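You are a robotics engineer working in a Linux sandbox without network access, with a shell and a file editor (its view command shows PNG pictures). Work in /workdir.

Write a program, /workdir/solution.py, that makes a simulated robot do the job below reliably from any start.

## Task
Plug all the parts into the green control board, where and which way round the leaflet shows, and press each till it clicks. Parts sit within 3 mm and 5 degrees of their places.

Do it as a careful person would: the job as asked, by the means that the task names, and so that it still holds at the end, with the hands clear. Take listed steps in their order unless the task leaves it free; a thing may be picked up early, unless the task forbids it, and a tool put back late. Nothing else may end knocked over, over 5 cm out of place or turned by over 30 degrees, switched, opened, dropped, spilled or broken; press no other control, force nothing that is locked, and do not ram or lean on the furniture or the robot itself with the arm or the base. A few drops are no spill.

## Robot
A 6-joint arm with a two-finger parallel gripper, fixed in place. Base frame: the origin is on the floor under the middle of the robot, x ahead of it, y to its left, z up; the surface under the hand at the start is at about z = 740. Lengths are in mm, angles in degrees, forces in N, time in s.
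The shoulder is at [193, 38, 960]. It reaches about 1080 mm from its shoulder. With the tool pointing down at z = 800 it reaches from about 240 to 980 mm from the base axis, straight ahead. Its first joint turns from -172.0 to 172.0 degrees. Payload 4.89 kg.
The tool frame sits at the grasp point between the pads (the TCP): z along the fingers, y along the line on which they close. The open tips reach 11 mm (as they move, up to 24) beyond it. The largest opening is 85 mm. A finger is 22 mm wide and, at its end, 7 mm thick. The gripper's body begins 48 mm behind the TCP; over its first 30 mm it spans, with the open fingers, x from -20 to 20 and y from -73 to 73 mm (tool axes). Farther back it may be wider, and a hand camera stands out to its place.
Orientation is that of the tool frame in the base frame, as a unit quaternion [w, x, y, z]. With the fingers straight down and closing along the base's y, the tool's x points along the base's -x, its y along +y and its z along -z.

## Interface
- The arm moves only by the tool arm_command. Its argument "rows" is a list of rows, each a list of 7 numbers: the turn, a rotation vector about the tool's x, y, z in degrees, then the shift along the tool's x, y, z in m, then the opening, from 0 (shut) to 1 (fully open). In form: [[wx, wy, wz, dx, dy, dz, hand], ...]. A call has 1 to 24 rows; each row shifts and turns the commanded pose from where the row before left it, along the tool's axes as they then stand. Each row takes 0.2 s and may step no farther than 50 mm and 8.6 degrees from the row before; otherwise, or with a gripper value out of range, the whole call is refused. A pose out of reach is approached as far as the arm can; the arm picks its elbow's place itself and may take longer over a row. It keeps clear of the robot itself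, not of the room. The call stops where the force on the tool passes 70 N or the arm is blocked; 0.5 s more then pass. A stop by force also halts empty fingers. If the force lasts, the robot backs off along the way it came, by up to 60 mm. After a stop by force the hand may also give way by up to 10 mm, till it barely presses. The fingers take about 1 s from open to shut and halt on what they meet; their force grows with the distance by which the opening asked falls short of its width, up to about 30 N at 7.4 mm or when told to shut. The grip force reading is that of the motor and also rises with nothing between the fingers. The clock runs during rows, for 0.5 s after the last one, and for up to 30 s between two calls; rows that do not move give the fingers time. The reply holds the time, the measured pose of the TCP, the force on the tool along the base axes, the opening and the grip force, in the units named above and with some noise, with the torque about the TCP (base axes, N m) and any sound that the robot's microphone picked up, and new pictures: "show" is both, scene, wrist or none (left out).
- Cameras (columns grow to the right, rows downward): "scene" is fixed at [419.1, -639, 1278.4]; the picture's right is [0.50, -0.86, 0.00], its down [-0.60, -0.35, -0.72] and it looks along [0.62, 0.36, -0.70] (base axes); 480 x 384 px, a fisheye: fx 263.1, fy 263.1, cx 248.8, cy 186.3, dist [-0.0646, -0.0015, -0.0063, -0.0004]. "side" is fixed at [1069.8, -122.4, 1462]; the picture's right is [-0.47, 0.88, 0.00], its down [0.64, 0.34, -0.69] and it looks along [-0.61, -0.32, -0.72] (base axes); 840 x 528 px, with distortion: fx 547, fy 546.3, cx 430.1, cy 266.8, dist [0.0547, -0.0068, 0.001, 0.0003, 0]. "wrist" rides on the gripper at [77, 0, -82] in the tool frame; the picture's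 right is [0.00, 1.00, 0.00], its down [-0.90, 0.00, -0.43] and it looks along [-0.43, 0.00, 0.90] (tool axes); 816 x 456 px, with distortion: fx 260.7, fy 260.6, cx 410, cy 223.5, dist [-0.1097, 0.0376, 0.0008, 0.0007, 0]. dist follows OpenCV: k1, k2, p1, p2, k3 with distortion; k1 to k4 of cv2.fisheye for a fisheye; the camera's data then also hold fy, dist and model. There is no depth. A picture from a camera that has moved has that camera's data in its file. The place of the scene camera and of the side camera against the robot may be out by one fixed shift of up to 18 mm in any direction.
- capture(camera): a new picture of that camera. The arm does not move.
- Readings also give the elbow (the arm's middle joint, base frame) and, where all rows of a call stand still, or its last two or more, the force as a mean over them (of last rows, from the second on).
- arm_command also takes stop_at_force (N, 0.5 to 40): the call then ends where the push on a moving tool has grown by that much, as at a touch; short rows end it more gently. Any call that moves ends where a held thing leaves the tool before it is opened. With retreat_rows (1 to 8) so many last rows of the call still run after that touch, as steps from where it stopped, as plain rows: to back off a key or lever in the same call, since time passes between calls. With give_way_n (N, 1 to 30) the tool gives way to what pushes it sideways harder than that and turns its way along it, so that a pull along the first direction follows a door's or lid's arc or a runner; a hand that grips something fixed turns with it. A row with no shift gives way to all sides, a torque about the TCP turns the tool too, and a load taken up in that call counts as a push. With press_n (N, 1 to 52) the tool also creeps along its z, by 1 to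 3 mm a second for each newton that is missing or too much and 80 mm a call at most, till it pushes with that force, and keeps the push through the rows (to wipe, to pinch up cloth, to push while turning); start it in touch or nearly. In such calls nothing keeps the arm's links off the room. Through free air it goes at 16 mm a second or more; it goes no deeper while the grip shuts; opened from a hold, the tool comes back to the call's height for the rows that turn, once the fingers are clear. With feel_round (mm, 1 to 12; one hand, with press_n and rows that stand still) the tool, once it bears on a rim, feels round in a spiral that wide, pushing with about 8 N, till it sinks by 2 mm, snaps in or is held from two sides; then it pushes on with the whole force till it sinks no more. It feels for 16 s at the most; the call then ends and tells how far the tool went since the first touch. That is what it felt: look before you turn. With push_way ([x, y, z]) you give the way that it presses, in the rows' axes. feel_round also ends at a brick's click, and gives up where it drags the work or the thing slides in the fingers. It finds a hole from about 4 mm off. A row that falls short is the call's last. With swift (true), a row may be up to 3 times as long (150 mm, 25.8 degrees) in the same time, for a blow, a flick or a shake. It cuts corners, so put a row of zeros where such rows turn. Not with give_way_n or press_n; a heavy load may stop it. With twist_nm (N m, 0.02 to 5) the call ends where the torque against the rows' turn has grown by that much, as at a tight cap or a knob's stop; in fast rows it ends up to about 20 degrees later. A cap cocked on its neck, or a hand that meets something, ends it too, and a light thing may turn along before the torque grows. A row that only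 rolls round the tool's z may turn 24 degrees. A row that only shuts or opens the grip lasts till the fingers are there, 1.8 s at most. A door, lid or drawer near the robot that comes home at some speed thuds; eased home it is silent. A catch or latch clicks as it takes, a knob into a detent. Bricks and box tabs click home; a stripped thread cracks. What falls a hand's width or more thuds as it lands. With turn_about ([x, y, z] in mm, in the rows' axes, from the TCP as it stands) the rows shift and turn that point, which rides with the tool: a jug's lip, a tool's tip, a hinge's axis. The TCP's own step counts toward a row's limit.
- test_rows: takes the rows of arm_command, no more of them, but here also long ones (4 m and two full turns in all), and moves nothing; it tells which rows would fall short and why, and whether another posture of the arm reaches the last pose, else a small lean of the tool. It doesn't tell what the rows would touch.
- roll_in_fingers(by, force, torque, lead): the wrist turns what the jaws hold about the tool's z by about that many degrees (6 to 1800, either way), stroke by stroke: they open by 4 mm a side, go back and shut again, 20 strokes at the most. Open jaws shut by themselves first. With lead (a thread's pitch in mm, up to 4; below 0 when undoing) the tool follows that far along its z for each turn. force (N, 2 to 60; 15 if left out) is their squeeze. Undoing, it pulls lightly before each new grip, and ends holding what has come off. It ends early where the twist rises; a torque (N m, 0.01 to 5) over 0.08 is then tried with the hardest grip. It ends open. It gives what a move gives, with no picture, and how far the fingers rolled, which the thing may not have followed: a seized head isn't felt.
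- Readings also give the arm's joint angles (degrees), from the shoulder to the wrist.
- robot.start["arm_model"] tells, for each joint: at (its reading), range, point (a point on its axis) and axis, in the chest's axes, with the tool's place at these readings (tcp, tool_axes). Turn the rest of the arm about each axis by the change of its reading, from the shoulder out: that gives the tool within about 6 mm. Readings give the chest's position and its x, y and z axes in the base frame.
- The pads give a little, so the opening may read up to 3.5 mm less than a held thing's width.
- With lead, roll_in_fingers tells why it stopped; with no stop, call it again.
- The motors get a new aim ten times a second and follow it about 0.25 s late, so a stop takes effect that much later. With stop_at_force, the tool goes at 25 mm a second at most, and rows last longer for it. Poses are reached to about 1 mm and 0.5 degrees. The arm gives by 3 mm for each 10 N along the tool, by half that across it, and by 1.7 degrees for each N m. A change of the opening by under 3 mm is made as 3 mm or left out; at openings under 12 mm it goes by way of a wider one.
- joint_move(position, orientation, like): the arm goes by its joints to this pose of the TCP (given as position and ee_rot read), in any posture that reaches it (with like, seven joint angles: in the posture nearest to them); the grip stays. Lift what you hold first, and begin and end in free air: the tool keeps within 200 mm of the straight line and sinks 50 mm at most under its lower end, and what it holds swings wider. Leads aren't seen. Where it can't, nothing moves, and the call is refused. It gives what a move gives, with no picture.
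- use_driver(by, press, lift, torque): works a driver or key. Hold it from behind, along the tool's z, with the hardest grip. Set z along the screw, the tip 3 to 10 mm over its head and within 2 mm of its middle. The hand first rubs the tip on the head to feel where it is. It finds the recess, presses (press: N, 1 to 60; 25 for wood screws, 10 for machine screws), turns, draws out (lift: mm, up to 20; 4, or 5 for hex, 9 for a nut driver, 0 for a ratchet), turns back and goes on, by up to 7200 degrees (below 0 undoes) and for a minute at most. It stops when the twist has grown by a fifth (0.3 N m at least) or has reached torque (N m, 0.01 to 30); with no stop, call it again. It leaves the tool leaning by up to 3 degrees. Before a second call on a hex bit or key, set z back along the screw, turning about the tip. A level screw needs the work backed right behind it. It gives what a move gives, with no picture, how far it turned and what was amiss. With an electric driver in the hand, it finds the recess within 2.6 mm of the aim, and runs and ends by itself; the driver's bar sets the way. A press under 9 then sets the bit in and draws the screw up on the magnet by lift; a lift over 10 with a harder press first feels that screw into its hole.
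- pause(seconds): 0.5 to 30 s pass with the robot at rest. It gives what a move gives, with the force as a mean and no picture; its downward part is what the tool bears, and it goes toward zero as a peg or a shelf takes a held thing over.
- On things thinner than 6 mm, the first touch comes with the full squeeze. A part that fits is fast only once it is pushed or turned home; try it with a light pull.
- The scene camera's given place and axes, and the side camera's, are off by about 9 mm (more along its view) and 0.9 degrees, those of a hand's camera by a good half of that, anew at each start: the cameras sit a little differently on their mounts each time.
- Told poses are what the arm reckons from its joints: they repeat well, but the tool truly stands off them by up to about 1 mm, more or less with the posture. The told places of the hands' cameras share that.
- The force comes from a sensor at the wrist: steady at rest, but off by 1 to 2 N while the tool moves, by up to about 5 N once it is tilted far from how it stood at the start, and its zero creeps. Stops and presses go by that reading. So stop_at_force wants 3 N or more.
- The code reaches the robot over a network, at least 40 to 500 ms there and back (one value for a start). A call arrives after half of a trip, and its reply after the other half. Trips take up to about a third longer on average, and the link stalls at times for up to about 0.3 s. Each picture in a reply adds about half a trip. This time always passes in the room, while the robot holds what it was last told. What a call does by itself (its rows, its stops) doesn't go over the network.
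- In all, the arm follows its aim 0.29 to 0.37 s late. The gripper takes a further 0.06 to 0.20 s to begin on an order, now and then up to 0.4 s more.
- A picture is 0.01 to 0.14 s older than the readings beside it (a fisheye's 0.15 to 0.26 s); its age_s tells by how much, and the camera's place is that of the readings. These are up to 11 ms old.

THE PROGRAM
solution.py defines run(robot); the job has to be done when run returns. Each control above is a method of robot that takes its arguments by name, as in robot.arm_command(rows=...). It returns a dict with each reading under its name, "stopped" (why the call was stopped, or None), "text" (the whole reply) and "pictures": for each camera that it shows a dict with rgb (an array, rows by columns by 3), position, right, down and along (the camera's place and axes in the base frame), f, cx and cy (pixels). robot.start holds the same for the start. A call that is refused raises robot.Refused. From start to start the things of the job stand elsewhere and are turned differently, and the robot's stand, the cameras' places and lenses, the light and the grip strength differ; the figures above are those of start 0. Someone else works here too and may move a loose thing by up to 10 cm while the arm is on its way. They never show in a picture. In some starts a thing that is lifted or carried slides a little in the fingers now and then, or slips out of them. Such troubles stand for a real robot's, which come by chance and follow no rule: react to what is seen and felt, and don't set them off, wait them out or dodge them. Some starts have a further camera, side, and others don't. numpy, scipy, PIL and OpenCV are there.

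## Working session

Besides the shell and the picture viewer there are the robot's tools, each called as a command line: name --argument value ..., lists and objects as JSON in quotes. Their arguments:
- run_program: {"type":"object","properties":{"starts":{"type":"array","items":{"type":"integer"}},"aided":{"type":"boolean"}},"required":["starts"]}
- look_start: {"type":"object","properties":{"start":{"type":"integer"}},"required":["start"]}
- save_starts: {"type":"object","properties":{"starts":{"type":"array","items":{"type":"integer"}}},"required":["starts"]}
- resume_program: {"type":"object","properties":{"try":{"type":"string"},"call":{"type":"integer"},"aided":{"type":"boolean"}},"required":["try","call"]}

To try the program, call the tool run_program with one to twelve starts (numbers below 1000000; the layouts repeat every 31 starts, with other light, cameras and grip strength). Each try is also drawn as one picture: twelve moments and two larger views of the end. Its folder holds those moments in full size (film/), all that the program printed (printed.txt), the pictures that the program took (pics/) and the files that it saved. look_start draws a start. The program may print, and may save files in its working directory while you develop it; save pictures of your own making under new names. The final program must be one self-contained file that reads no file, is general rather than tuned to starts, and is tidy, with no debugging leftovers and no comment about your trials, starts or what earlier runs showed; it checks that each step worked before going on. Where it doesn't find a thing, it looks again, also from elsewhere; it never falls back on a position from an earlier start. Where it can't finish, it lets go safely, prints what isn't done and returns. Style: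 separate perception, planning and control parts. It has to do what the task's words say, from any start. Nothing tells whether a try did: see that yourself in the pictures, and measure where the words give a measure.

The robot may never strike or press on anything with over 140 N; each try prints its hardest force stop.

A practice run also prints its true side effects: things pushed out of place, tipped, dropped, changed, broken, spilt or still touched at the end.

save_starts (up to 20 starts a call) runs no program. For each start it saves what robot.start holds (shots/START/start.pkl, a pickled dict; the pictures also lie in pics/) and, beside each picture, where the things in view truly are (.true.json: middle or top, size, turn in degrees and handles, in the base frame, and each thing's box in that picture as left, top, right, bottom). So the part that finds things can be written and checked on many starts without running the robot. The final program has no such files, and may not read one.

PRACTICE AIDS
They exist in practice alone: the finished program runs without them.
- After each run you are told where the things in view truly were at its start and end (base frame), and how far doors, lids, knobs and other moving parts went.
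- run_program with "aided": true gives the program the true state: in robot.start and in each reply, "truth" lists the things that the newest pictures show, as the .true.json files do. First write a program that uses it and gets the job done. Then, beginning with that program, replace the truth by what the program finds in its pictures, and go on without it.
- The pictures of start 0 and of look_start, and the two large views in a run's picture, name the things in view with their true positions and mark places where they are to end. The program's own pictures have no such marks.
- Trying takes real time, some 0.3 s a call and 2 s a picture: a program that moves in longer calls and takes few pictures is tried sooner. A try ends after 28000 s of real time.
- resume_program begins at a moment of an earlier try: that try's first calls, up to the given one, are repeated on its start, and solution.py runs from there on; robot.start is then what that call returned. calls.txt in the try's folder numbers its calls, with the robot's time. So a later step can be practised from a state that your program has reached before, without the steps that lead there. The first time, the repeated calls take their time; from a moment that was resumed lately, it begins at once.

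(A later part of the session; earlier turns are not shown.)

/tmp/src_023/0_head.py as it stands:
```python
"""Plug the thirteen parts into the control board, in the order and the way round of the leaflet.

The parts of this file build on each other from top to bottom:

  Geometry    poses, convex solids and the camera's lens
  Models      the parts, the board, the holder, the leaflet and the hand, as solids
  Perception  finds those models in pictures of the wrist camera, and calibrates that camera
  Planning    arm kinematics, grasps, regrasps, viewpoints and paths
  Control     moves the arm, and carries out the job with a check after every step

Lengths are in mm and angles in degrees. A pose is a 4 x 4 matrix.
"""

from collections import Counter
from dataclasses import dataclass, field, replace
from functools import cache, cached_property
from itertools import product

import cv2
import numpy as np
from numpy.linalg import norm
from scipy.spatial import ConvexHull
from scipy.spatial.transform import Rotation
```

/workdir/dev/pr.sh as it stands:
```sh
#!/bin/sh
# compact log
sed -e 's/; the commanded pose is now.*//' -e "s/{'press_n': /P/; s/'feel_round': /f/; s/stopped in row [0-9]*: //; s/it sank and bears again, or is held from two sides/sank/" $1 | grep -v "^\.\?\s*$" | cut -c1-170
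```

```bash
cd /workdir; for r in runs/025*; do echo "#### $r"; dev/pr.sh $r/printed.txt | grep  "^[a-zA-Z][a-z ]*: \|pressed.*False\|drag \|f3.0\|holder now\|fingertips\|Trace\|Error\|Not plugged\|DROP\|FAILED" | grep -v "on purpose" | sed 's/ world.*call/ call/' | cut -c1-130; done
```

```text
#### runs/025_start33
DROP processor module share 0.62 at [-90.2  -68.05  56.54] call 38
   #100 t270.4 P10.0, f3.0} heard=None went=[-0.6, 0.5, -3.6] F=[-0.2, 1.2, 2.3] w=47.5 :: sank
DROP radio module share 0.20 at [-103.59  -33.25   68.  ] call 180
   #234 t534.7 P10.0, f3.0} heard=None went=[-0.7, 0.1, -3.3] F=[1.0, -0.5, 2.1] w=17.6 :: sank
DROP relay share 0.59 at [136.81  -6.69  68.44] call 286
   #405 t896.4 P10.0, f3.0} heard=None went=[-0.8, -1.8, -4.6] F=[-0.5, 0.0, 1.9] w=12.7 :: sank
DROP terminal block share 0.33 at [ -92.59 -134.64   59.09] call 425
DROP buzzer share 0.13 at [-150.3   -82.43   46.35] call 573
DROP distance sensor share 0.42 at [ 63.28 -88.88  51.75] call 650
DROP speed knob share 0.24 at [ 140.28 -168.96   50.56] call 731
#### runs/025_start35
processor module: the part has slipped out of the fingers
DROP motor driver share 0.63 at [88.76 40.84 58.21] call 207
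   #236 t680.6 P10.0, f3.0} heard=None went=[1.3, 1.2, -3.1] F=[-1.8, 0.4, -0.6] w=18.0 :: sank
   #298 t825.8 P10.0, f3.0} heard=None went=[1.3, 1.4, -0.2] F=[0.1, 0.1, 0.4] w=29.9 :: sank
DROP relay share 0.85 at [108.82  36.22  66.86] call 347
DROP terminal block share 0.15 at [-121.49  -66.02   58.9 ] call 399
   #465 t1224.5 P10.0, f3.0} heard=None went=[-0.5, -0.1, -4.2] F=[-1.1, 1.4, 3.2] w=20.9 :: sank
  v113 pressed terminal block False part in seat frame [-0.71 -0.29  0.25  0.02 -0.12 -0.7 ]
  v114 pressed terminal block False part in seat frame [-0.27  0.4   0.01 -0.02  0.1  -0.17]
  v115 pressed terminal block False part in seat frame [-0.14 -0.14  0.09  0.17  0.36 -0.23]
terminal block: the part doesn't go into its socket
   #534 t1370.6 P10.0, f3.0} heard=None went=[-0.2, 0.4, -4.8] F=[-0.1, 1.4, 3.2] w=20.9 :: sank
   #613 t1558.1 P10.0, f3.0} heard=None went=[-0.5, 0.5, -3.2] F=[1.2, -0.7, 1.9] w=29.9 :: sank
   #642 t1626.1 P10.0, f3.0} heard=snap went=[-0.3, 0.1, 0.0] F=[1.7, -0.7, 1.0] w=18.8 :: sank
DROP distance sensor share 0.63 at [106.56 -92.22  69.46] call 662
DROP speed knob share 0.59 at [109.79 -88.46  74.61] call 711
#### runs/025_start37
   #53 t166.9 P10.0, f3.0} heard=None went=[-0.3, 1.2, -3.2] F=[1.1, 0.4, 1.8] w=19.4 :: sank
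DROP motor driver share 0.13 at [252.93 -87.08  48.71] call 75
motor driver: the part has slipped out of the fingers
motor driver: it wasn't found
FAILED motor driver
DROP relay share 0.32 at [ -20.94 -146.69   63.38] call 726
DROP relay share 0.81 at [100.99  32.49  70.06] call 782
  v293 pressed relay False part in seat frame [ 0.12 -0.19  0.15  0.1   1.07 -2.97]
relay: the part gives way in the fingers
relay: the part has slipped out of the fingers
   #880 t2107.4 P10.0, f3.0} heard=None went=[-0.2, 0.9, -2.8] F=[-0.4, 0.2, 0.7] w=15.5 :: sank
DROP blade fuse share 0.62 at [ 44.9  -37.62  72.3 ] call 962
blade fuse: the fingers closed to 0.0 mm, not 18.8
blade fuse: the fingers closed to 0.0 mm, not 18.8
  v329 drag [ 458.13 -541.49  763.01] [-30.   0.   0.] 769.13 lean 0.00
  v333 drag [ 451.28 -539.89  762.67] [-30.   0.   0.] 769.27 lean 10.00
blade fuse: something is in the way where the part was to be set down
DROP display module share 0.10 at [-164.48 -118.39   46.17] call 1127
motor driver: it wasn't found
FAILED motor driver
#### runs/025_start38
DROP processor module share 0.29 at [-129.2    17.76   50.78] call 51
   #129 t313.3 P10.0, f3.0} heard=None went=[0.1, 1.0, -3.1] F=[0.5, -1.0, 1.3] w=19.6 :: sank
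DROP motor driver share 0.40 at [156.53  52.25  53.19] call 151
  v55 drag [ 536.14 -625.26  755.14] [-21.21  21.21   0.  ] 771.51 lean 0.00
motor driver: the part isn't where it was seen
DROP motor driver share 0.47 at [103.16  63.    54.91] call 261
DROP radio module share 0.34 at [-75.64  39.08  58.79] call 341
   #394 t914.4 P10.0, f3.0} heard=None went=[-1.2, 1.0, -3.1] F=[0.8, -0.4, 1.3] w=17.6 :: sank
DROP relay share 0.80 at [100.31   4.69  67.95] call 449
   #509 t1135.7 P10.0, f3.0} heard=None went=[-1.1, 0.6, -3.5] F=[0.6, 1.9, 1.7] w=15.6 :: sank
DROP terminal block share 0.87 at [-38.92  30.66  77.04] call 530
  v124 pressed terminal block False part in seat frame [ 0.4  -0.08  0.1  -0.34  1.07 -0.13]
DROP terminal block share 0.99 at [162.71 -81.5   46.84] call 588
DROP blade fuse share 0.17 at [ 118.11 -168.29   50.21] call 638
DROP buzzer share 0.90 at [-83.57 -55.82  60.55] call 726
DROP distance sensor share 0.18 at [ -36.25 -201.18   56.11] call 803
DROP speed knob share 0.34 at [161.58 -91.24  65.71] call 857
#### runs/025_start40
   #237 t650.6 P10.0, f3.0} heard=None went=[-1.4, 0.3, -3.3] F=[0.5, -0.6, 2.8] w=16.7 :: sank
   #296 t771.7 P10.0, f3.0} heard=None went=[-1.1, 2.7, -3.2] F=[0.5, -0.5, 3.6] w=17.7 :: sank
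   #328 t841.3 P10.0, f3.0} heard=None went=[-0.7, 0.7, -3.3] F=[-0.8, -1.3, 4.0] w=18.7 :: sank
DROP relay share 0.78 at [100.51  39.65  66.96] call 353
   #386 t957.0 P10.0, f3.0} heard=None went=[-0.6, 1.0, -3.5] F=[-0.5, -1.3, 3.6] w=18.7 :: sank
DROP terminal block share 0.67 at [ 27.35 -21.44  64.7 ] call 406
   #487 t1165.3 P10.0, f3.0} heard=None went=[-1.0, 0.9, -4.8] F=[-0.4, -1.7, 2.9] w=20.7 :: sank
DROP blade fuse share 0.44 at [ -69.56 -111.51   60.89] call 509
DROP buzzer share 0.13 at [-170.94  -69.16   46.15] call 588
DROP distance sensor share 0.88 at [ 91.42 -68.95  70.44] call 722
   #802 t1908.2 P10.0, f3.0} heard=None went=[-0.9, 0.6, -4.7] F=[-0.7, -0.9, 4.0] w=42.2 :: sank
DROP speed knob share 0.48 at [127.9   21.44  71.33] call 824
  v221 holder now [ 640.17 -355.89  740.28]
   #862 t2027.0 P10.0, f3.0} heard=None went=[-0.3, 0.9, -9.2] F=[1.0, -1.1, 3.2] w=18.7 :: sank
#### runs/025_start42
DROP processor module share 0.38 at [ -35.17 -151.66   51.52] call 40
processor module: the fingers closed to 43.5 mm, not 47.4
DROP motor driver share 0.20 at [148.1   18.18  49.4 ] call 118
radio module: the part has slipped out of the fingers
  v55 drag [ 962.21 -437.09  748.25] [ -7.76 -28.98   0.  ] 758.84 lean 30.00
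radio module: the fingers met something on the way down
  v64 drag [ 964.89 -440.17  748.25] [-15.   -25.98   0.  ] 758.84 lean 30.00
  v68 drag [ 959.31 -450.09  748.25] [-21.21 -21.21   0.  ] 758.84 lean 30.00
radio module: the fingers closed to 5.1 mm, not 26.4
  v75 drag [ 950.94 -443.77  748.25] [-15.   -25.98   0.  ] 758.84 lean 30.00
  v79 drag [ 948.49 -451.07  748.25] [-25.98 -15.     0.  ] 758.84 lean 30.00
radio module: the fingers closed to 0.0 mm, not 26.4
  v86 drag [ 955.01 -451.92  748.25] [-21.21 -21.21   0.  ] 758.84 lean 30.00
radio module: the fingers closed to 2.7 mm, not 16.2
FAILED radio module
DROP relay share 0.50 at [100.57  -8.03  85.9 ] call 403
   #465 t1155.2 P10.0, f3.0} heard=None went=[-1.9, -1.5, -3.5] F=[0.7, 0.9, 1.7] w=18.9 :: sank
DROP terminal block share 0.08 at [ 233.99 -109.41   56.02] call 488
   #522 t1270.2 P10.0, f3.0} heard=None went=[0.2, 1.2, -4.9] F=[-0.7, 0.3, 4.8] w=12.9 :: sank
DROP display module share 0.93 at [-39.54 -56.    62.59] call 660
DROP buzzer share 0.45 at [ -97.57 -158.98   53.16] call 718
DROP distance sensor share 0.94 at [  91.38 -151.55   58.26] call 824
DROP radio module share 0.12 at [ 179.46 -161.49   48.1 ] call 914
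   #951 t2176.8 P10.0, f3.0} heard=snap went=[0.2, 0.3, -4.5] F=[2.0, -0.8, 2.7] w=17.7 :: sank
```

```bash
cd /workdir; ls; wc -l src/*.py; cat build.sh mk.sh; df -h /workdir | tail -1; ls -d tries/* 2>/dev/null | tail -20
```

```text
build.sh
dev
mk.sh
pics
runs
shots
solution.py
src
start0
truthlist.py
    25 src/0_head.py
   212 src/a_geometry.py
   289 src/b_models.py
   826 src/c_perception.py
   524 src/d_planning.py
   764 src/e_control.py
  2640 total
#!/bin/sh
cd /workdir; cat src/0_head.py src/[a-z]_*.py > ${1:-dev/lib.py}
#!/bin/sh
cd /workdir; ./build.sh; cat dev/lib.py dev/spy.py dev/$1.py > solution.py; python3 -c "import ast;ast.parse(open('solution.py').read())"
/dev/vda        252G  5.5G   76G   7% /
```

```bash
cd /workdir; cat src/0_head.py src/a_geometry.py src/b_models.py
```

```text
"""Plug the thirteen parts into the control board, in the order and the way round of the leaflet.

The parts of this file build on each other from top to bottom:

  Geometry    poses, convex solids and the camera's lens
  Models      the parts, the board, the holder, the leaflet and the hand, as solids
  Perception  finds those models in pictures of the wrist camera, and calibrates that camera
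  Planning    arm kinematics, grasps, regrasps, viewpoints and paths
  Control     moves the arm, and carries out the job with a check after every step

Lengths are in mm and angles in degrees. A pose is a 4 x 4 matrix.
"""

from collections import Counter
from dataclasses import dataclass, field, replace
from functools import cache, cached_property
from itertools import product

import cv2
import numpy as np
from numpy.linalg import norm
from scipy.spatial import ConvexHull
from scipy.spatial.transform import Rotation


# ======================================================================================
# Geometry: poses, convex solids, the camera
# ======================================================================================

UP = np.array([0.0, 0.0, 1.0])


def pose(rotation, position=(0, 0, 0)):
    out = np.eye(4)
    out[:3, :3], out[:3, 3] = rotation, position
    return out


def shift(x=0.0, y=0.0, z=0.0):
    return pose(np.eye(3), (x, y, z))


def turn(axis, degrees):
    """A turn about "x", "y" or "z"; a stack of poses for an array of angles."""
    i, j = {"x": (1, 2), "y": (2, 0), "z": (0, 1)}[axis]
    angles = np.radians(degrees)
    out = np.tile(np.eye(4), (*np.shape(angles), 1, 1))
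    out[..., i, i] = out[..., j, j] = np.cos(angles)
    out[..., j, i], out[..., i, j] = np.sin(angles), -np.sin(angles)
    return out


def turned_about(point, rotation):
    return shift(*point) @ rotation @ shift(*-np.asarray(point))


def twist(vector):
    """Pose from a rotation vector (degrees) followed by a shift (mm)."""
    return pose(cv2.Rodrigues(np.radians(np.asarray(vector[:3], float)))[0], vector[3:6])


def untwist(transform):
    angles = Rotation.from_matrix(transform[:3, :3]).as_rotvec()
    return np.r_[np.degrees(angles), transform[:3, 3]]


def inverse(transform):
    rotation = transform[:3, :3].T
    return pose(rotation, -rotation @ transform[:3, 3])


def apply(transform, points):
    return np.asarray(points, float) @ transform[:3, :3].T + transform[:3, 3]


def spread(transforms, points):
    """The points as each of several poses places them."""
    return points @ transforms[:, :3, :3].transpose(0, 2, 1) + transforms[:, None, :3, 3]


def blend(start, end, share):
    """The pose that lies this share of the straight way from start to end."""
    return start @ twist(untwist(inverse(start) @ end) * share)


def gap(first, second):
    """Distance (mm) and angle (degrees) between two poses."""
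    step = untwist(inverse(first) @ second)
    return norm(step[3:]), norm(step[:3])


def unit(vectors):
    vectors = np.asarray(vectors, float)
    return vectors / np.maximum(norm(vectors, axis=-1, keepdims=True), 1e-9)


def heading(vector):
    return float(np.degrees(np.arctan2(vector[1], vector[0])))


def angle_between(first, second):
    return np.degrees(np.arccos(np.clip((unit(first) * unit(second)).sum(-1), -1, 1)))


def solve_robustly(residuals, start, rounds=8, scale=2.0, exact=0):
    """Gauss-Newton on whitened residuals; but for the last exact ones, outliers count less."""
    values = np.array(start, float)
    for _ in range(rounds):
        error = residuals(values)
        jacobian = np.array([(residuals(values + 1e-3 * axis) - error) / 1e-3
                             for axis in np.eye(len(values))])
        weights = 1 / np.sqrt(1 + (error / scale) ** 2)
        weights[len(weights) - exact:] = 1
        weighted = jacobian * weights
        step = np.linalg.solve(weighted @ jacobian.T + 1e-6 * np.eye(len(values)), -weighted @ error)
        values += step
        if np.abs(step).max() < 2e-3:
            break
    return values


class Solid:
    """A convex solid of one colour, spanned between two polygons with as many corners."""

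    def __init__(self, lower, upper, colour):
        self.lower, self.upper = np.array(lower, float), np.array(upper, float)
        self.colour = colour
        self.corners = np.vstack([self.lower, self.upper])

    def moved(self, transform):
        return Solid(apply(transform, self.lower), apply(transform, self.upper), self.colour)

    def planes(self):
        lower, upper = self.lower, self.upper
        caps = [np.cross(ring[1] - ring[0], ring[2] - ring[1]) for ring in (lower, upper)]
        normals = unit(np.vstack([np.cross(np.roll(lower, -1, 0) - lower, upper - lower), *caps]))
        anchors = np.vstack([lower, lower[:1], upper[:1]])
        normals *= np.sign(((anchors - self.corners.mean(0)) * normals).sum(1))[:, None]
        return np.c_[normals, (normals * anchors).sum(1)]

    def edges(self):
        starts = np.vstack([self.lower, self.upper, self.lower])
        ends = np.vstack([np.roll(self.lower, -1, 0), np.roll(self.upper, -1, 0), self.upper])
        return starts, ends


def box(length, width, z0, z1, colour, x=0.0, y=0.0, taper=0.0):
    """An upright box; its lower face is drawn in by taper on every side (the upper if negative)."""
    signs = np.array([(-1, -1), (1, -1), (1, 1), (-1, 1)])
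    rings = [np.c_[signs * (length / 2 - inset, width / 2 - inset) + (x, y), np.full(4, z)]
             for z, inset in ((z0, max(taper, 0)), (z1, max(-taper, 0)))]
    return Solid(*rings, colour)


def cylinder(diameter, z0, z1, colour, x=0.0, y=0.0, taper=0.0):
    sides = 20 if diameter > 8 else 10
    angles = (np.arange(sides) + 0.5) * 2 * np.pi / sides
    circle = np.c_[np.cos(angles), np.sin(angles)] * (1 + (np.pi / sides) ** 2 / 3)
    rings = [np.c_[circle * (diameter / 2 - inset) + (x, y), np.full(sides, z)]
             for z, inset in ((z0, max(taper, 0)), (z1, max(-taper, 0)))]
    return Solid(*rings, colour)


class Shape:
    """A union of convex solids that can be ray-cast and measured against."""

    def __init__(self, solids, spacing=1.3):
        self.solids, self.spacing = list(solids), spacing
        planes = [solid.planes() for solid in self.solids]
        self.planes = np.vstack(planes).astype(np.float32)
        self.firsts = np.cumsum([0] + [len(p) for p in planes[:-1]])
        self.colours = np.array([COLOURS.index(solid.colour) for solid in self.solids])
        self.corners = np.vstack([solid.corners for solid in self.solids])
        self.low, self.high = self.corners.min(0), self.corners.max(0)
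        self.middle = (self.low + self.high) / 2
        self.radius = norm(self.corners - self.middle, axis=1).max()

    @cached_property
    def edge_samples(self):
        """Points along all edges, and the edges' directions there."""
        points, tangents = [], []
        for solid in self.solids:
            for start, end in zip(*solid.edges()):
                count = int(round(norm(end - start) / self.spacing))
                shares = (np.arange(count) + 0.5) / max(count, 1)
                points.append(start + shares[:, None] * (end - start))
                tangents.append(np.tile(unit(end - start), (count, 1)))
        return np.vstack(points), np.vstack(tangents)

    def cast(self, origin, rays):
        """Distance to the first hit of each unit ray (inf if none), and the solid that it hits."""
        slope = self.planes[:, :3] @ np.asarray(rays, np.float32).T
        slope[slope == 0] = 1e-9
        reach = (self.planes[:, 3] - self.planes[:, :3] @ np.float32(origin))[:, None] / slope
        enter = np.maximum.reduceat(np.where(slope < 0, reach, -np.inf), self.firsts)
        leave = np.minimum.reduceat(np.where(slope > 0, reach, np.inf), self.firsts)
        enter[(enter > leave) | (enter < 0)] = np.inf
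        return enter.min(0), enter.argmin(0)

    def distance(self, points):
        """A lower bound of each point's distance from the shape; negative inside."""
        heights = self.planes[:, :3] @ np.asarray(points, np.float32).T - self.planes[:, 3:]
        return np.maximum.reduceat(heights, self.firsts).min(0)


class Lens:
    """Projection of a pinhole camera with OpenCV distortion, or of a fisheye."""

    def __init__(self, picture):
        self.focal = np.array([picture["f"], picture.get("fy", picture["f"])], float)
        self.centre = np.array([picture["cx"], picture["cy"]], float)
        self.dist = np.array(picture.get("dist", np.zeros(5)), float)
        self.fisheye = picture.get("model") == "fisheye"
        self.size = np.array(picture["rgb"].shape[1::-1])

    def _distort(self, flat):
        r2 = (flat ** 2).sum(-1, keepdims=True)
        if self.fisheye:
            radius = np.sqrt(r2) + 1e-9
            angle = np.arctan(radius)
            return flat / radius * angle * np.polyval(np.r_[self.dist[3::-1], 1], angle ** 2)
        k1, k2, p1, p2, k3 = np.r_[self.dist, 0][:5]
        skew = 2 * (flat * (p2, p1)).sum(-1, keepdims=True)
        return flat * (1 + r2 * (k1 + r2 * (k2 + r2 * k3)) + skew) + r2 * (p2, p1)

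    def project(self, points):
        """Pixels of points in camera axes; those behind or far aside land outside the picture."""
        flat = points[..., :2] / np.maximum(points[..., 2:], 1e-3)
        wide = (flat ** 2).sum(-1, keepdims=True) > (30 if self.fisheye else 4.5)
        return np.where(wide, -1e3, self._distort(np.clip(flat, -6, 6)) * self.focal + self.centre)

    def rays(self, pixels):
        target = (np.asarray(pixels, float) - self.centre) / self.focal
        flat = target.copy()
        for _ in range(12):
            flat += 0.8 * (target - self._distort(flat))
        return unit(np.concatenate([flat, np.ones_like(flat[..., :1])], -1))


# ======================================================================================
# Models: what the things of the job look like, and where the leaflet puts them
# ======================================================================================

PALETTE = {  # under a light in which the bench top reads (120, 120, 120)
    "table": (120, 120, 120), "wood": (138, 102, 68), "pcb": (24, 68, 37),
    "black": (35, 34, 35), "white": (176, 173, 167), "silver": (130, 126, 125),
    "orange": (180, 80, 30), "red": (168, 34, 32), "green": (52, 120, 58),
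    "teal": (36, 108, 114), "yellow": (162, 135, 28), "gold": (120, 86, 22),
    "blue": (22, 40, 84), "purple": (70, 35, 82)}
COLOURS = list(PALETTE)

BENCH_HEIGHT = 740.0     # a first guess; it is measured along with the board
BOARD_HEIGHT = 18.0      # of the circuit board's top over the bench
RIM_HEIGHT = 7.6         # of the highest sockets over the circuit board
WORK_RADIUS = 430.0      # loose parts are looked for this far round the board


@dataclass(eq=False)
class Kind:
    """A kind of part. Its frame has the board's axes when seated, and the origin at its foot."""

    name: str
    solids: list
    seats: list               # origins in the board's frame
    mark: tuple               # colours of which at least one shows from any side
    symmetry: int = 1         # so many turns about z look and fit the same
    entry: float = 7.0        # it first meets its socket this far above its seat
    pockets: tuple = ()       # origins in the holder's frame
    dotted_end: int = 0       # of a round part: 1 if its top has a dot or hole, -1 if its bottom has

    @cached_property
    def shape(self):
        return Shape(self.solids)

    @cached_property
    def twins(self):
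        return [turn("z", 360 * step / self.symmetry) for step in range(self.symmetry)]

    @cached_property
    def mass_centre(self):
        volumes = [ConvexHull(solid.corners).volume for solid in self.solids]
        return np.average([solid.corners.mean(0) for solid in self.solids], 0, volumes)

    def tipping(self, rest, rocking=0.15):
        """The tilt that tips it out of a rest, if corners up to rocking over the floor catch it."""
        corners, centre = apply(rest, self.shape.corners), apply(rest, self.mass_centre)
        footprint = ConvexHull((corners - centre)[corners[:, 2] < rocking, :2], qhull_options="QJ")
        return np.degrees(np.arctan2(-footprint.equations[:, 2].max(), centre[2]))

    @cached_property
    def rests(self):
        """The poses in which it can lie on the plane z = 0, the steadiest first."""
        faces = [shift(z=-offset) @ pose(Rotation.align_vectors([-UP], [down])[0].as_matrix())
                 @ shift(*-self.mass_centre)
                 for *down, offset in ConvexHull(self.shape.corners - self.mass_centre).equations]
        rests = []
        for face in sorted(faces, key=self.tipping, reverse=True):
            alike = np.array([face @ twin for twin in self.twins])
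            if self.tipping(face) > 4 and all((alike[:, 2, :3] @ other[2, :3] < 0.99).all() for other in rests):
                rests.append(alike[alike[:, 2, 1].argmax()])
        return rests

    @cached_property
    def steady_rests(self):
        """Those in which it can be set down, each with the tilt that tips it."""
        rests = [(rest, self.tipping(rest, 1.0)) for rest in self.rests]
        return [(rest, tipping) for rest, tipping in rests if tipping > 16.5]


def module(length, width, colour, rail, rail_y):
    """A small circuit board on two rails; the back one is the shorter, which keys it."""
    return [box(length, width, 8.5, 10.1, colour), box(rail, 1.8, 0, 8.5, "black", y=-rail_y),
            box(rail - 5, 1.8, 0, 8.5, "black", y=rail_y)]


def eye(x):
    return cylinder(16, -5.4, 7, "silver").moved(shift(x, 0, 18.5) @ turn("x", 90))


KINDS = [  # in the order of the leaflet's steps
    Kind("processor module", [
        *module(45.7, 19.7, "blue", 42.4, 8.2), box(9.7, 8.7, 10.1, 15.2, "silver", x=-19.7),
        *[box(37.8, 2.4, 10.1, 18.3, "black", y=y) for y in (-8.6, 8.6)],
        cylinder(3, 10.1, 12.3, "white", x=15),
        box(7.9, 7.9, 10.1, 11.1, "black").moved(shift(3) @ turn("z", 45))],
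        seats=[(-14, 0, 0)], mark=("blue", "black")),
    Kind("motor driver", [
        *module(23.7, 17.8, "purple", 20.4, 7.2), box(13.9, 17, 10.1, 21, "silver", x=-4),
        cylinder(6.3, 10.1, 16.8, "yellow", x=7.9)],
        seats=[(40, 0, 0), (78, 0, 0)], mark=("purple",)),
    Kind("radio module", [
        *module(29.7, 17.8, "black", 26.4, 7.2), cylinder(5.9, 10.1, 25.6, "gold", x=-10),
        *[box(21.8, 2.2, 10.1, 18, "black", y=y) for y in (-7.8, 7.8)],
        box(13.8, 11.7, 10.1, 12.8, "silver", x=5.1)],
        seats=[(-74, 0, 0)], mark=("black",)),
    Kind("relay", [box(18.8, 15.2, 6.6, 22.3, "orange"), box(17, 13, 0, 6.6, "black")],
         seats=[(42, 48, 0), (78, 48, 0)], mark=("orange",), symmetry=2),
    Kind("terminal block", [
        box(20.6, 12.7, 8.2, 19.7, "green"), box(20, 7.1, 0, 8.2, "green"),
        *[solid for x in (-7.5, -2.5, 2.5, 7.5) for solid in (
            cylinder(2.9, 19.7, 19.75, "silver", x), box(2.7, 12.8, 11.8, 14.5, "pcb", x))]],
        seats=[(-76, 48, 0), (-36, 48, 0)], mark=("green",), symmetry=2, entry=8.5,
        pockets=((-75, 0, 5), (-25, 0, 5))),
    Kind("blade fuse", [
        box(18.8, 4.7, 7, 19.7, "red"), *[box(5.3, 0.8, 0, 7, "silver", x) for x in (-4.65, 4.65)]],
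        seats=[(3, 48, 0)], mark=("red",), symmetry=2, pockets=((20, 0, 5),)),
    Kind("display module", [
        *module(39.6, 29.6, "pcb", 36.4, 13.2), box(39.5, 21.6, 10.1, 18.5, "white", y=-4),
        box(34, 17, 18.5, 18.6, "black", y=-4), box(39.6, 2.4, 10.1, 18.3, "black", y=13.6)],
        seats=[(-28, -44, 0)], mark=("black",)),
    Kind("buzzer", [
        cylinder(18.8, 6, 16.8, "black"), cylinder(13, 0, 6, "black"),
        cylinder(3, 16.8, 16.9, "gold")],
        seats=[(-78, -46, 0)], mark=("black",), symmetry=20, dotted_end=1),
    Kind("distance sensor", [
        box(45, 1.5, 8.5, 28.6, "teal", y=6.1), box(12, 5.4, 0, 12, "white", y=1.5),
        eye(-13), eye(13)],
        seats=[(70, -46, 0)], mark=("teal",), entry=8.5, pockets=((78, -1.5, 5),)),
    Kind("speed knob", [
        cylinder(19.3, 0, 15.7, "yellow"), cylinder(19.3, 15.7, 16.9, "yellow", taper=-1.2),
        cylinder(6.4, -0.05, 0, "black")],
        seats=[(22, -46, 8)], mark=("yellow",), symmetry=20, entry=13.0, dotted_end=-1)]

BOARD = Shape([
    box(200, 140, -1.6, 0, "pcb"), box(220, 160, -BOARD_HEIGHT, -11, "silver"),
    *[box(24.2, 11.2, 0, 7.6, "green", x, 48) for x in (-76, -36)],
    *[box(21, 17.1, 0, 6, "black", x, 48) for x in (42, 78)],
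    *[box(length - 2.5 * (1 + side), 5.8, 0, 6, "black", x, y + side * rail_y)
      for x, y, length, rail_y in ((-74, 0, 30.3, 7.2), (-14, 0, 46.3, 8.2), (40, 0, 24.3, 7.2),
                                   (78, 0, 24.3, 7.2), (-28, -44, 40.3, 13.2))
      for side in (-1, 1)],
    box(21.2, 7.7, 0, 6.6, "black", 3, 48), box(16.3, 9.5, 0, 7.6, "white", 70, -44.5),
    cylinder(17, 0, 5.5, "black", -78, -46), box(12, 12, 0, 7, "pcb", 22, -46),
    cylinder(6, 7, 19.5, "silver", 22, -46),
    *[cylinder(5.5, 0, 2, "silver", x, y) for x in (-95, 95) for y in (-65, 65)]], spacing=4)

LABELS = [  # the white print on the board: text and middle
    ("MOTOR", -75.70, 32.52), ("MOTOR", -35.90, 32.52), ("FUSE", 3.00, 32.48),
    ("RELAY", 41.78, 32.39), ("RELAY", 77.55, 32.39), ("RADIO", -73.79, -15.22),
    ("CPU", -14.10, -15.24), ("DRIVER", 39.69, -15.13), ("DRIVER", 77.45, -15.14),
    ("BUZZER", -77.72, -60.70), ("SPEED", 21.74, -62.33), ("RANGE", 69.41, -58.78)]

HOLDER = Shape([box(219, 39.5, 0, 5, "white")] + [
    solid for x, length, width, top in ((-75, 21, 8, 10.6), (-25, 21, 8, 10.6),
                                        (20, 20.7, 7.1, 15.8), (78, 14.2, 8.2, 11.2))
    for solid in (box(length + 6, width + 6, 5, top, "white", x),
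                  box(length, width, top, top + 0.05, "table", x))], spacing=2.5)
POCKET_ENTRY = 11.0      # a part first meets the holder this far above its place there

# The leaflet's frame: the middle of its lower edge, with y pointing away from the board.
LEAFLET_WIDTH, LEAFLET_TOP = 420.0, 270.0
LEAFLET = [box(LEAFLET_WIDTH + 30, 300, 0, 10 * step + 10, "white", y=146 + 5 * step)
           for step in range(int(LEAFLET_TOP / 10))]
NEIGHBOURS = [  # room left for whatever stands beside and behind it, and for the wall
    *[box(500, 400, 0, 70, "table", x, -200) for x in (-650, 650)],
    *[box(600, 400, 0, LEAFLET_TOP, "table", x, 230) for x in (-620, 620)],
    box(1900, 400, 0, 2000, "table", y=480)]

CAMERA = shift(76.8, 0, -81.7) @ turn("y", -25.5) @ turn("z", 90)  # in the frame of the tool
FULL_OPENING = 85.0
PAD_WIDTH, PAD_LENGTH = 22.0, 37.5


def fingertip(opening):
    """How far the tips reach beyond the TCP: the fingers swing on an arc."""
    return np.sqrt(57.5 ** 2 - (np.asarray(opening) / 2 - 5.7) ** 2) - 33.2


def lowest_tip(tool, opening):
    """The height of the lowest corner of the fingers' pads."""
    pad = finger(opening)[0].corners
    return apply(tool, np.vstack([pad, pad * (1, -1, 1)]))[:, 2].min()


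def finger(opening):
    """The finger on the side of the tool's +y, with its links."""
    def link(start, end, width, thickness):
        across = unit(np.subtract(end, start))[::-1] * (1, -1) * thickness / 2
        ring = np.array([start - across, start + across, end + across, end - across])
        return Solid(*[np.c_[np.full(4, x), ring] for x in (-width / 2, width / 2)], "black")

    y, z = opening / 2, fingertip(opening)
    return [box(PAD_WIDTH, 6.6, z - PAD_LENGTH, z, "black", y=y + 3.3),
            link((y + 10, z - 7), (y + 10, z - 40), 14, 8),
            link((y + 7, z - 46), (y + 31, z - 51), 27, 13),
            link((13.2, -77.5), (y + 7.5, z - 44.5), 39, 12),
            link((y + 25.5, z - 51), (0.17 * y + 55, -63 - 0.56 * y), 27, 12)]


PALM = [box(40, 75, -100, -50, "black"), cylinder(76, -150, -92, "black"),
        box(16, 40, -130, -85, "black", x=-43)]
CAMERA_BODY = box(28, 28, -28, 2, "black").moved(CAMERA)


@dataclass(eq=False)
class Part:
    """A part as it is believed to lie, and the views that showed it there."""

    kind: Kind
    pose: np.ndarray
    views: list = field(default_factory=list)
    verdict: object = None

    @property
    def middle(self):
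        return apply(self.pose, self.kind.shape.middle)


@dataclass
class Scene:
    """All that is known of the workplace. Poses are in the robot's base frame."""

    board: np.ndarray = None
    home: np.ndarray = None                         # where the board's middle was at first
    leaflet: np.ndarray = None
    holder: np.ndarray = None
    loose: list = field(default_factory=list)
    seated: list = field(default_factory=list)      # (kind, seat)
    tried: list = field(default_factory=list)       # grasps that haven't got the part in yet
    edges: list = field(default_factory=list)       # of the bench: (normal, offset, overhang)
    clutter: np.ndarray = None                      # points over leads and other low things
    bench_points: np.ndarray = None                 # a grid over what is surely bench

    @property
    def bench(self):
        """A frame on the bench top, under the board."""
        return self.board @ shift(z=-BOARD_HEIGHT)

    @property
    def unfitted(self):
        """The kinds of which a socket is still empty."""
        return [kind for kind in KINDS if self.free_seats(kind)]

    def lacking(self, wanted):
        """The kinds in this list of which fewer loose parts are known than it holds."""
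        return list(Counter(wanted) - Counter(part.kind for part in self.loose))

    def free_seats(self, kind):
        return [seat for seat in kind.seats if (kind, seat) not in self.seated]

    def seat_under(self, kind, at):
        """The free seat in whose socket a part at this pose stands the right way round, if any."""
        for seat, twin in product(self.free_seats(kind), kind.twins):
            miss = untwist(inverse(self.board @ shift(*seat)) @ at @ twin)
            if norm(miss[:3]) < 12 and norm(miss[3:5]) < 2.2 and -3 < miss[5] < kind.entry - 2.5:
                return seat
        return None

    def sockets(self, kind):
        """The poses in which a part of this kind is home in a free socket."""
        return [self.board @ shift(*seat) for seat in self.free_seats(kind)]

    def pockets(self, kind):
        """The poses in which a part of this kind can stand in the holder."""
        return [self.holder @ shift(x, side * y, z) @ turn("z", 90 - 90 * side)
                for (x, y, z), side in product(kind.pockets, (1, -1)) if self.holder is not None]

    def pocket_under(self, kind, at):
        """The one of those poses that is close to this pose, if any."""
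        near = (pocket for pocket in self.pockets(kind) if np.less(gap(at, pocket), (4.5, 15)).all())
        return next(near, None)

    def is_over_board(self, point):
        return (np.abs(apply(inverse(self.board), point)[:2]) < BOARD.high[:2]).all()

    def things(self, without=None):
        """(shape, pose) of the board, the holder and the parts."""
        things = [(BOARD, self.board)]
        things += [(kind.shape, self.board @ shift(*seat)) for kind, seat in self.seated]
        things += [(part.kind.shape, part.pose) for part in self.loose if part is not without]
        return things + ([] if self.holder is None else [(HOLDER, self.holder)])

    def obstacles(self, without=None):
        solids = [solid.moved(at) for shape, at in self.things(without) for solid in shape.solids]
        if self.leaflet is not None:
            solids += [solid.moved(self.leaflet) for solid in LEAFLET + NEIGHBOURS]
        return solids

    def is_open(self, points):
        """Which points lie over the bench, and neither under the leaflet nor among its neighbours."""
        local = apply(inverse(self.leaflet), points)
        x, y = np.abs(local[..., 0]), local[..., 1]
        is_open = (x < 440) & (y < np.where(x < LEAFLET_WIDTH / 2 + 20, 0, 60))
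        for normal, offset, overhang in self.edges:
            is_open &= points @ normal < offset + overhang
        return is_open
```

```bash
cd /workdir; sed -n 1,400p src/e_control.py
```

```text
# ======================================================================================
# Control: the arm, looking round, and the job itself
# ======================================================================================

MAX_ROWS = 24
TOUCH_FORCE = 4.0                    # ends a careful move
GUIDE_FORCE = 10.0                   # lets a part find its way into a socket
DRAG_FORCE = 3.0                     # on a part that is slid along
PRESS_FORCES = (20.0, 32.0)          # tried in turn until the part clicks
HANDLINGS = 12                       # of one part, before it is given up
NEIGHBOURHOOD = 70.0                 # of a part, in which others can be in the fingers' way


class Trouble(Exception):
    """A step didn't work out. The message tells what was seen or felt."""


class Lost(Trouble):
    """A part is nowhere to be seen."""


@dataclass
class Hold:
    """The part in the hand."""

    kind: Kind
    grasp: Grasps
    imprint: Imprint = None          # None once it isn't known how the part sits in the fingers

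    @property
    def in_tool(self):
        return inverse(self.grasp.tools[0])

    @in_tool.setter
    def in_tool(self, at):
        self.grasp.tools[0] = inverse(at)

    @property
    def width(self):
        return self.grasp.widths[0]


class Arm:
    """Turns poses into the robot's rows, and keeps track of the hand and of what it holds."""

    def __init__(self, robot, scene):
        self.robot, self.scene, self.reading = robot, scene, robot.start
        self.kinematics = Kinematics(robot.start)
        self.offset = np.zeros(3)        # of the place that the pictures tell from the one read
        self.alignments = 0
        self.aim = self.tool             # where the rows so far have sent the hand
        self.command = FULL_OPENING
        self.hold = None
        self.slipped_at = None           # where the hand was when it last lost a part
        self.clicks = 0

    @property
    def tool(self):
        w, x, y, z = self.reading["ee_rot"]
        return pose(Rotation.from_quat((x, y, z, w)).as_matrix(), self.reading["position"] + self.offset)

    @property
    def opening(self):
        return float(np.clip(self.reading["grip_width"], 0, FULL_OPENING))

    def follow(self, tools, **options):
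        """Send the hand through the poses, one row each. False if it was stopped on the way."""
        steps = [untwist(inverse(last) @ tool) for last, tool in zip([self.aim, *tools], tools)]
        rows = [[*step[:3].tolist(), *(step[3:] / 1000).tolist(), self.command / FULL_OPENING]
                for step in steps]
        for first in range(0, len(rows), MAX_ROWS):
            try:
                self.reading = self.robot.arm_command(rows=rows[first:first + MAX_ROWS], **options)
            except self.robot.Refused as refusal:
                raise Trouble(f"a move was refused: {refusal}") from refusal
            self.clicks += any(sound in str(self.reading.get("heard")) for sound in ("snap", "click"))
            stopped = self.reading["stopped"]
            self.aim = self.tool if stopped or "press_n" in options else tools[:first + MAX_ROWS][-1]
            if self.hold is not None and (self.opening < 2 or "left the tool" in str(stopped)):
                self.hold, self.slipped_at = None, self.tool[:3, 3]
                raise Trouble("the part has slipped out of the fingers")
            if stopped:
                return False
        return True

    @staticmethod
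    def line(start, goal, step):
        distance, angle = gap(start, goal)
        count = max(1, int(np.ceil(max(distance / step, angle / 7))))
        return [blend(start, goal, (index + 1) / count) for index in range(count)]

    def move(self, goal, step=15.0):
        """Go straight to a pose in free air."""
        if not self.follow(self.line(self.aim, goal, step)):
            raise Trouble(f"the arm was stopped: {self.reading['stopped']}")

    def creep(self, goal, step=4.0):
        """Go straight toward a pose until the hand touches something. How far it stayed short."""
        arrived = self.follow(self.line(self.aim, goal, step), stop_at_force=TOUCH_FORCE)
        return 0.0 if arrived else gap(self.aim, goal)[0]

    def correct(self, tolerance):
        """Make up for the distance by which the hand has missed its aim."""
        goal = self.aim
        for _ in range(3):
            if max(gap(self.tool, goal)) < tolerance:
                return
            self.aim = blend(goal, self.tool, 0.7 if max(gap(self.tool, goal)) < 1 else 1.0)
            self.move(goal)
        if max(gap(self.tool, goal)) > 3:
            raise Trouble("the arm falls short of its aim")

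    def navigator(self):
        load = np.zeros((0, 3))
        if self.hold is not None:
            load = apply(self.hold.in_tool, self.hold.kind.shape.corners)
        return Navigator(self.kinematics, self.scene, max(self.opening, self.command), load)

    def travel(self, goal):
        """Go to a pose in free air, over and round the obstacles."""
        route = self.navigator().route(self.aim, goal)
        if route is None:
            raise Trouble("there is no free way for the arm")
        step = 40.0 if self.hold is None else 28.0
        tools = self.line(self.aim, route[0], 15) + [route[0]] if gap(self.aim, route[0])[0] > 1 else []
        for tool, following in zip(route, route[1:]):
            distance, angle = gap(tools[-1] if tools else self.aim, following)
            if distance > step or angle > 8:
                tools.append(tool)
        tools += [route[-1]] * 2 + self.line(route[-1], goal, 15)
        if not self.follow(tools):
            raise Trouble(f"the arm was stopped: {self.reading['stopped']}")
        self.correct(1.5)

    def set_opening(self, opening):
        self.command = float(np.clip(opening, 0, FULL_OPENING))
        self.follow([self.aim] * 2)

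    def touch_down(self, depth):
        """Lower the fingertips until they touch. Their height then, or None if nothing was there."""
        if self.follow(self.line(self.aim, shift(z=-depth) @ self.aim, 0.6), stop_at_force=TOUCH_FORCE):
            return None
        return lowest_tip(self.tool, self.opening)

    def press(self, force, feel=0.0, path=()):
        """Push straight down with this force: on the spot, feeling for a hole, or along a path."""
        options = {"feel_round": feel} if feel else {}
        way = (self.aim[:3, :3].T @ -UP).tolist()
        self.follow([*[self.aim] * (2 if feel else 6), *path], press_n=force, push_way=way, **options)

    def press_home(self):
        """Push ever harder until it clicks, then ease off. Whether it did click."""
        before = self.clicks
        for force in PRESS_FORCES:
            if self.clicks == before:
                self.press(force)
        self.press(1.0)
        return self.clicks > before

    def resists_pull(self):
        """Whether the held part stays put under a light pull."""
        start = self.aim
        self.move(shift(z=3) @ start, 1)
        risen = (self.tool - start)[2, 3]
        self.move(start, 1)
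        return risen < 1

    def picture(self):
        """A picture of the wrist camera, taken at rest."""
        self.follow([self.aim], show="wrist")
        return self.reading["pictures"]["wrist"]

    def align(self, told):
        """Bring the readings into line with the tool's place as the newest picture tells it."""
        self.alignments += 1
        change = (told - self.tool)[:3, 3] / self.alignments
        self.offset, self.aim = self.offset + change, shift(*change) @ self.aim


class Scout:
    """Takes the wrist camera round, and keeps the scene up to date with what it shows."""

    def __init__(self, arm, scene):
        self.arm, self.scene, self.camera = arm, scene, Camera()

    def view(self):
        view = self.camera.view(self.arm.picture(), self.arm.opening, self.scene)
        self.arm.align(view.tool)
        return view

    def things_in(self, view):
        """The things of the scene, with the part in the hand."""
        hold = self.arm.hold
        return self.scene.things() + ([(hold.kind.shape, view.tool @ hold.in_tool)] if hold else [])

    def look_at(self, target, distance, earlier=(), axis=(0, 0, 0)):
        if self.arm.hold is None:
            self.arm.command = FULL_OPENING
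        tool = self.arm.navigator().viewpoint(target, distance, self.arm.aim, earlier, axis)
        if tool is None:
            raise Trouble(f"the camera can't be brought to see {np.round(target)}")
        self.arm.travel(tool)
        return self.view()

    # ---- the workplace ----

    def survey(self):
        """Find the board, the leaflet, the holder and the parts, and calibrate the camera."""
        scene = self.scene
        views = self.find_workplace()
        for distance in (180, 180, 180, 180, 150, 150, 150):
            views.append(self.look_at(scene.board[:3, 3], distance, views[2:]))
            scene.board, agreeing = register_board(views[2:], scene.board, 14, scene.things(), True)
        if agreeing < 20:
            raise Trouble("the board's print can't be read")
        note("calibrated", agreeing, untwist(self.camera.correction), scene.board[:3, 3])
        scene.home, scene.leaflet = scene.board[:3, 3].copy(), find_leaflet(views, scene)[1]
        scene.edges = find_bench_edges(views, scene)
        self.place_holder(views)
        self.search([kind for kind in KINDS for _ in kind.seats], scene.bench[:3, 3], views)
        scene.clutter, scene.bench_points = find_clutter(views, scene), find_bench_points(scene)

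    def find_workplace(self):
        """Find the board and its leaflet from high above. Returns the last two views."""
        scene, base = self.scene, self.arm.kinematics.base
        pictures = self.arm.robot.start["pictures"]
        fixed = [Camera().view(picture, None) for name, picture in pictures.items() if name != "wrist"]
        sighted = sorted((found for view in fixed for found in find_boards([view], base, 1000)[:2]),
                         key=lambda found: -found[0])
        ring = [turn("z", bearing) @ shift(700, 0, BENCH_HEIGHT + BOARD_HEIGHT)
                for bearing in (0, -30, -60, 30, 60, -90, 90)]
        for scene.board in [at for score, at in sighted if score > 0.5] + ring:
            views = []
            for _ in range(4):
                try:
                    views.append(self.look_at(scene.board[:3, 3], 400, views))
                except Trouble:
                    break
                score, board = find_boards(views, scene.board[:3, 3], 260)[0]
                if score < 0.55:
                    break
                scene.board = board
                fit, leaflet = find_leaflet(views, scene)
                if len(views) > 1 and fit > 0.42:
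                    scene.leaflet = leaflet
                    return views[-2:]
        raise Trouble("the board and its leaflet weren't found")

    def check_board(self, view):
        """Update the board's pose from a close view. Whether the view shows it where it was."""
        scene = self.scene
        board, agreeing = register_board([view], scene.board, 4, self.things_in(view))
        note("board", untwist(inverse(scene.board) @ board)[2:], agreeing)
        if agreeing:
            scene.board = board
        return agreeing > 0

    def refind_board(self):
        """Look for the board from above, near where it was."""
        scene, views = self.scene, []
        for distance in (200, 260, 330, 330):
            views.append(self.look_at(scene.board[:3, 3], distance, views))
            for board in (scene.board, find_boards(views, scene.board[:3, 3], 130)[0][1]):
                board[2, 3] = scene.board[2, 3]
                board, agreeing = register_board(views, board, 12, [])
                note("refind", untwist(inverse(scene.board) @ board)[2:], agreeing)
                if agreeing >= 3:
                    scene.board = board
                    return
        raise Trouble("the board isn't where it was")

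    def inspect(self):
        """Look over the board, and strike off the parts that aren't seen in their sockets."""
        scene, views = self.scene, []
        self.refind_board()
        for _ in range(3):
            views.append(self.look_at(scene.board[:3, 3], 180, views))
        for kind, seat in list(scene.seated):
            others = replace(scene, seated=[entry for entry in scene.seated if entry != (kind, seat)])
            verdict = judge(kind, scene.board @ shift(*seat), views, others, others.things())
            note("inspect", kind.name, verdict)
            if verdict.evidence < 0 and verdict.outline < 0.3:
                scene.seated = others.seated

    def place_holder(self, views):
        score, holder = find_holder(views, self.scene)
        self.scene.holder = None
        if score > 0.25:
            close = best_views(views, holder[:3, 3], 4)
            self.scene.holder = refine(HOLDER, holder, close, (0.1, 0.1, 5, 8, 8, 0.3), self.scene.things())

    def check_holder(self, view):
        """Whether the holder is where it was, as far as the view tells; else it is looked for."""
        scene = self.scene
        if scene.holder is None:
            return False
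        support, _, count = outline_support(HOLDER, scene.holder, view, self.things_in(view))
        if count < 180 or support > 0.42 or view.resolution(scene.holder[:3, 3]) < 1:
            return True
        views = []
        for distance in (330, 260, 260):
            views.append(self.look_at(scene.holder[:3, 3], distance, views))
        note("holder", support, count, scene.holder[:3, 3])
        self.place_holder(views)
        note("holder now", None if scene.holder is None else scene.holder[:3, 3])
        return False

    # ---- loose parts ----

    def search(self, wanted, near, views):
        """Look round, adding to the views, until the scene holds the wanted parts. Whether it does."""
        scene = self.scene
        grid = apply(scene.leaflet, list(product(range(-360, 361, 120), range(-480, 1, 110), [0])))
        grid, spots, visited = grid[scene.is_open(grid)], [], []
        for view in views:
            spots += self.take_stock(view, views, wanted)
        while scene.lacking(wanted) and len(visited) < 30:
            grid = [point for point in grid
                    if not any(view.resolution(point) > 0.8 and view.shows(point, 60) > 0.7 for view in views)]
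            leads = [(strength - norm(point - near) / 1200, point)
                     for strength, point in spots + [(0.42, point) for point in grid]
                     if not self.explained(point) and all(norm(point - other) > 25 for other in visited)]
            if not leads:
                break
            _, target = max(leads, key=lambda lead: lead[0])
            visited.append(target)
            try:
                views.append(self.look_at(target, 190, best_views(views, target, 2)))
            except Trouble:
                continue
            spots += self.take_stock(views[-1], views, wanted)
        return not scene.lacking(wanted)

    def explained(self, point):
        return any(norm(part.middle - point) < part.kind.shape.radius for part in self.scene.loose)

    def take_stock(self, view, views, wanted, around=None):
        """Add the parts that a view newly shows to the scene. Returns the other spots in it."""
        scene, doubtful = self.scene, []
        for strength, point in find_spots(view, scene):
            if self.explained(point) or around is not None and norm(point - around) > NEIGHBOURHOOD:
                continue
            part = None
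            if view.resolution(point) > 0.85 and view in best_views(views, point, 2):
                part = identify(point, views, scene.unfitted, scene)
                missing = scene.lacking(wanted)
                if 0 < len(missing) < 3 and (part is None or not part.verdict.convincing):
                    part = identify(point, views, missing, scene, any_tilt=True)
            if part is None or not part.verdict.convincing:
                doubtful.append((strength, point))
            elif part.verdict.witnesses < 2 and part.verdict.quality < 0.4:
                doubtful.append((strength + 0.1, point))
            else:
                note("found", part.kind.name, part.middle, part.verdict)
                self.admit(part)
        return doubtful

    def admit(self, part):
        """Add a part to the scene. Of two that would take up the same room, the likelier stays."""
        scene = self.scene
        rivals = [other for other in scene.loose if overlap(part, other) > 0.12]
        scene.loose = [other for other in scene.loose if other not in rivals]
        rivals = [polish(fit_part(other.kind, other.pose, part.views, scene, scene.things()), scene, scene.things())
                  for other in [part, *rivals]] if rivals else [part]
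        scene.loose.append(likeliest(rivals))

    def find(self, kind):
        """The loose parts of a kind, one after the other, each just seen where it lies."""
        scene, views = self.scene, []
        near, self.arm.slipped_at = self.arm.slipped_at, None
        wanted = [kind] * len(scene.free_seats(kind))
        for attempt in range(5):
            if scene.lacking(wanted):
                views = self.seek(wanted, self.arm.tool[:3, 3] if near is None else near, views[-8:])
            seen = False
            known = [part for part in scene.loose if part.kind is kind]
            for part in sorted(known, key=lambda part: -part.verdict.quality if part.verdict else -1):
                if part in scene.loose:
                    views = []
                    found = self.study(part, views)
                    if found is not None and found.kind is kind:
                        seen = True
                        yield found
                    elif near is None:
                        near = part.middle
            if seen:
                return
            if attempt == 1:
                for part in list(scene.loose):
                    if part in scene.loose:
                        self.study(part, [])

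    def seek(self, wanted, near, views):
        """Search for missing parts, beginning near a point. Returns the views with the new ones.

        If they aren't seen, they may hide in their own sockets or pockets: these are to be studied.
        """
        scene, kind = self.scene, wanted[0]
```

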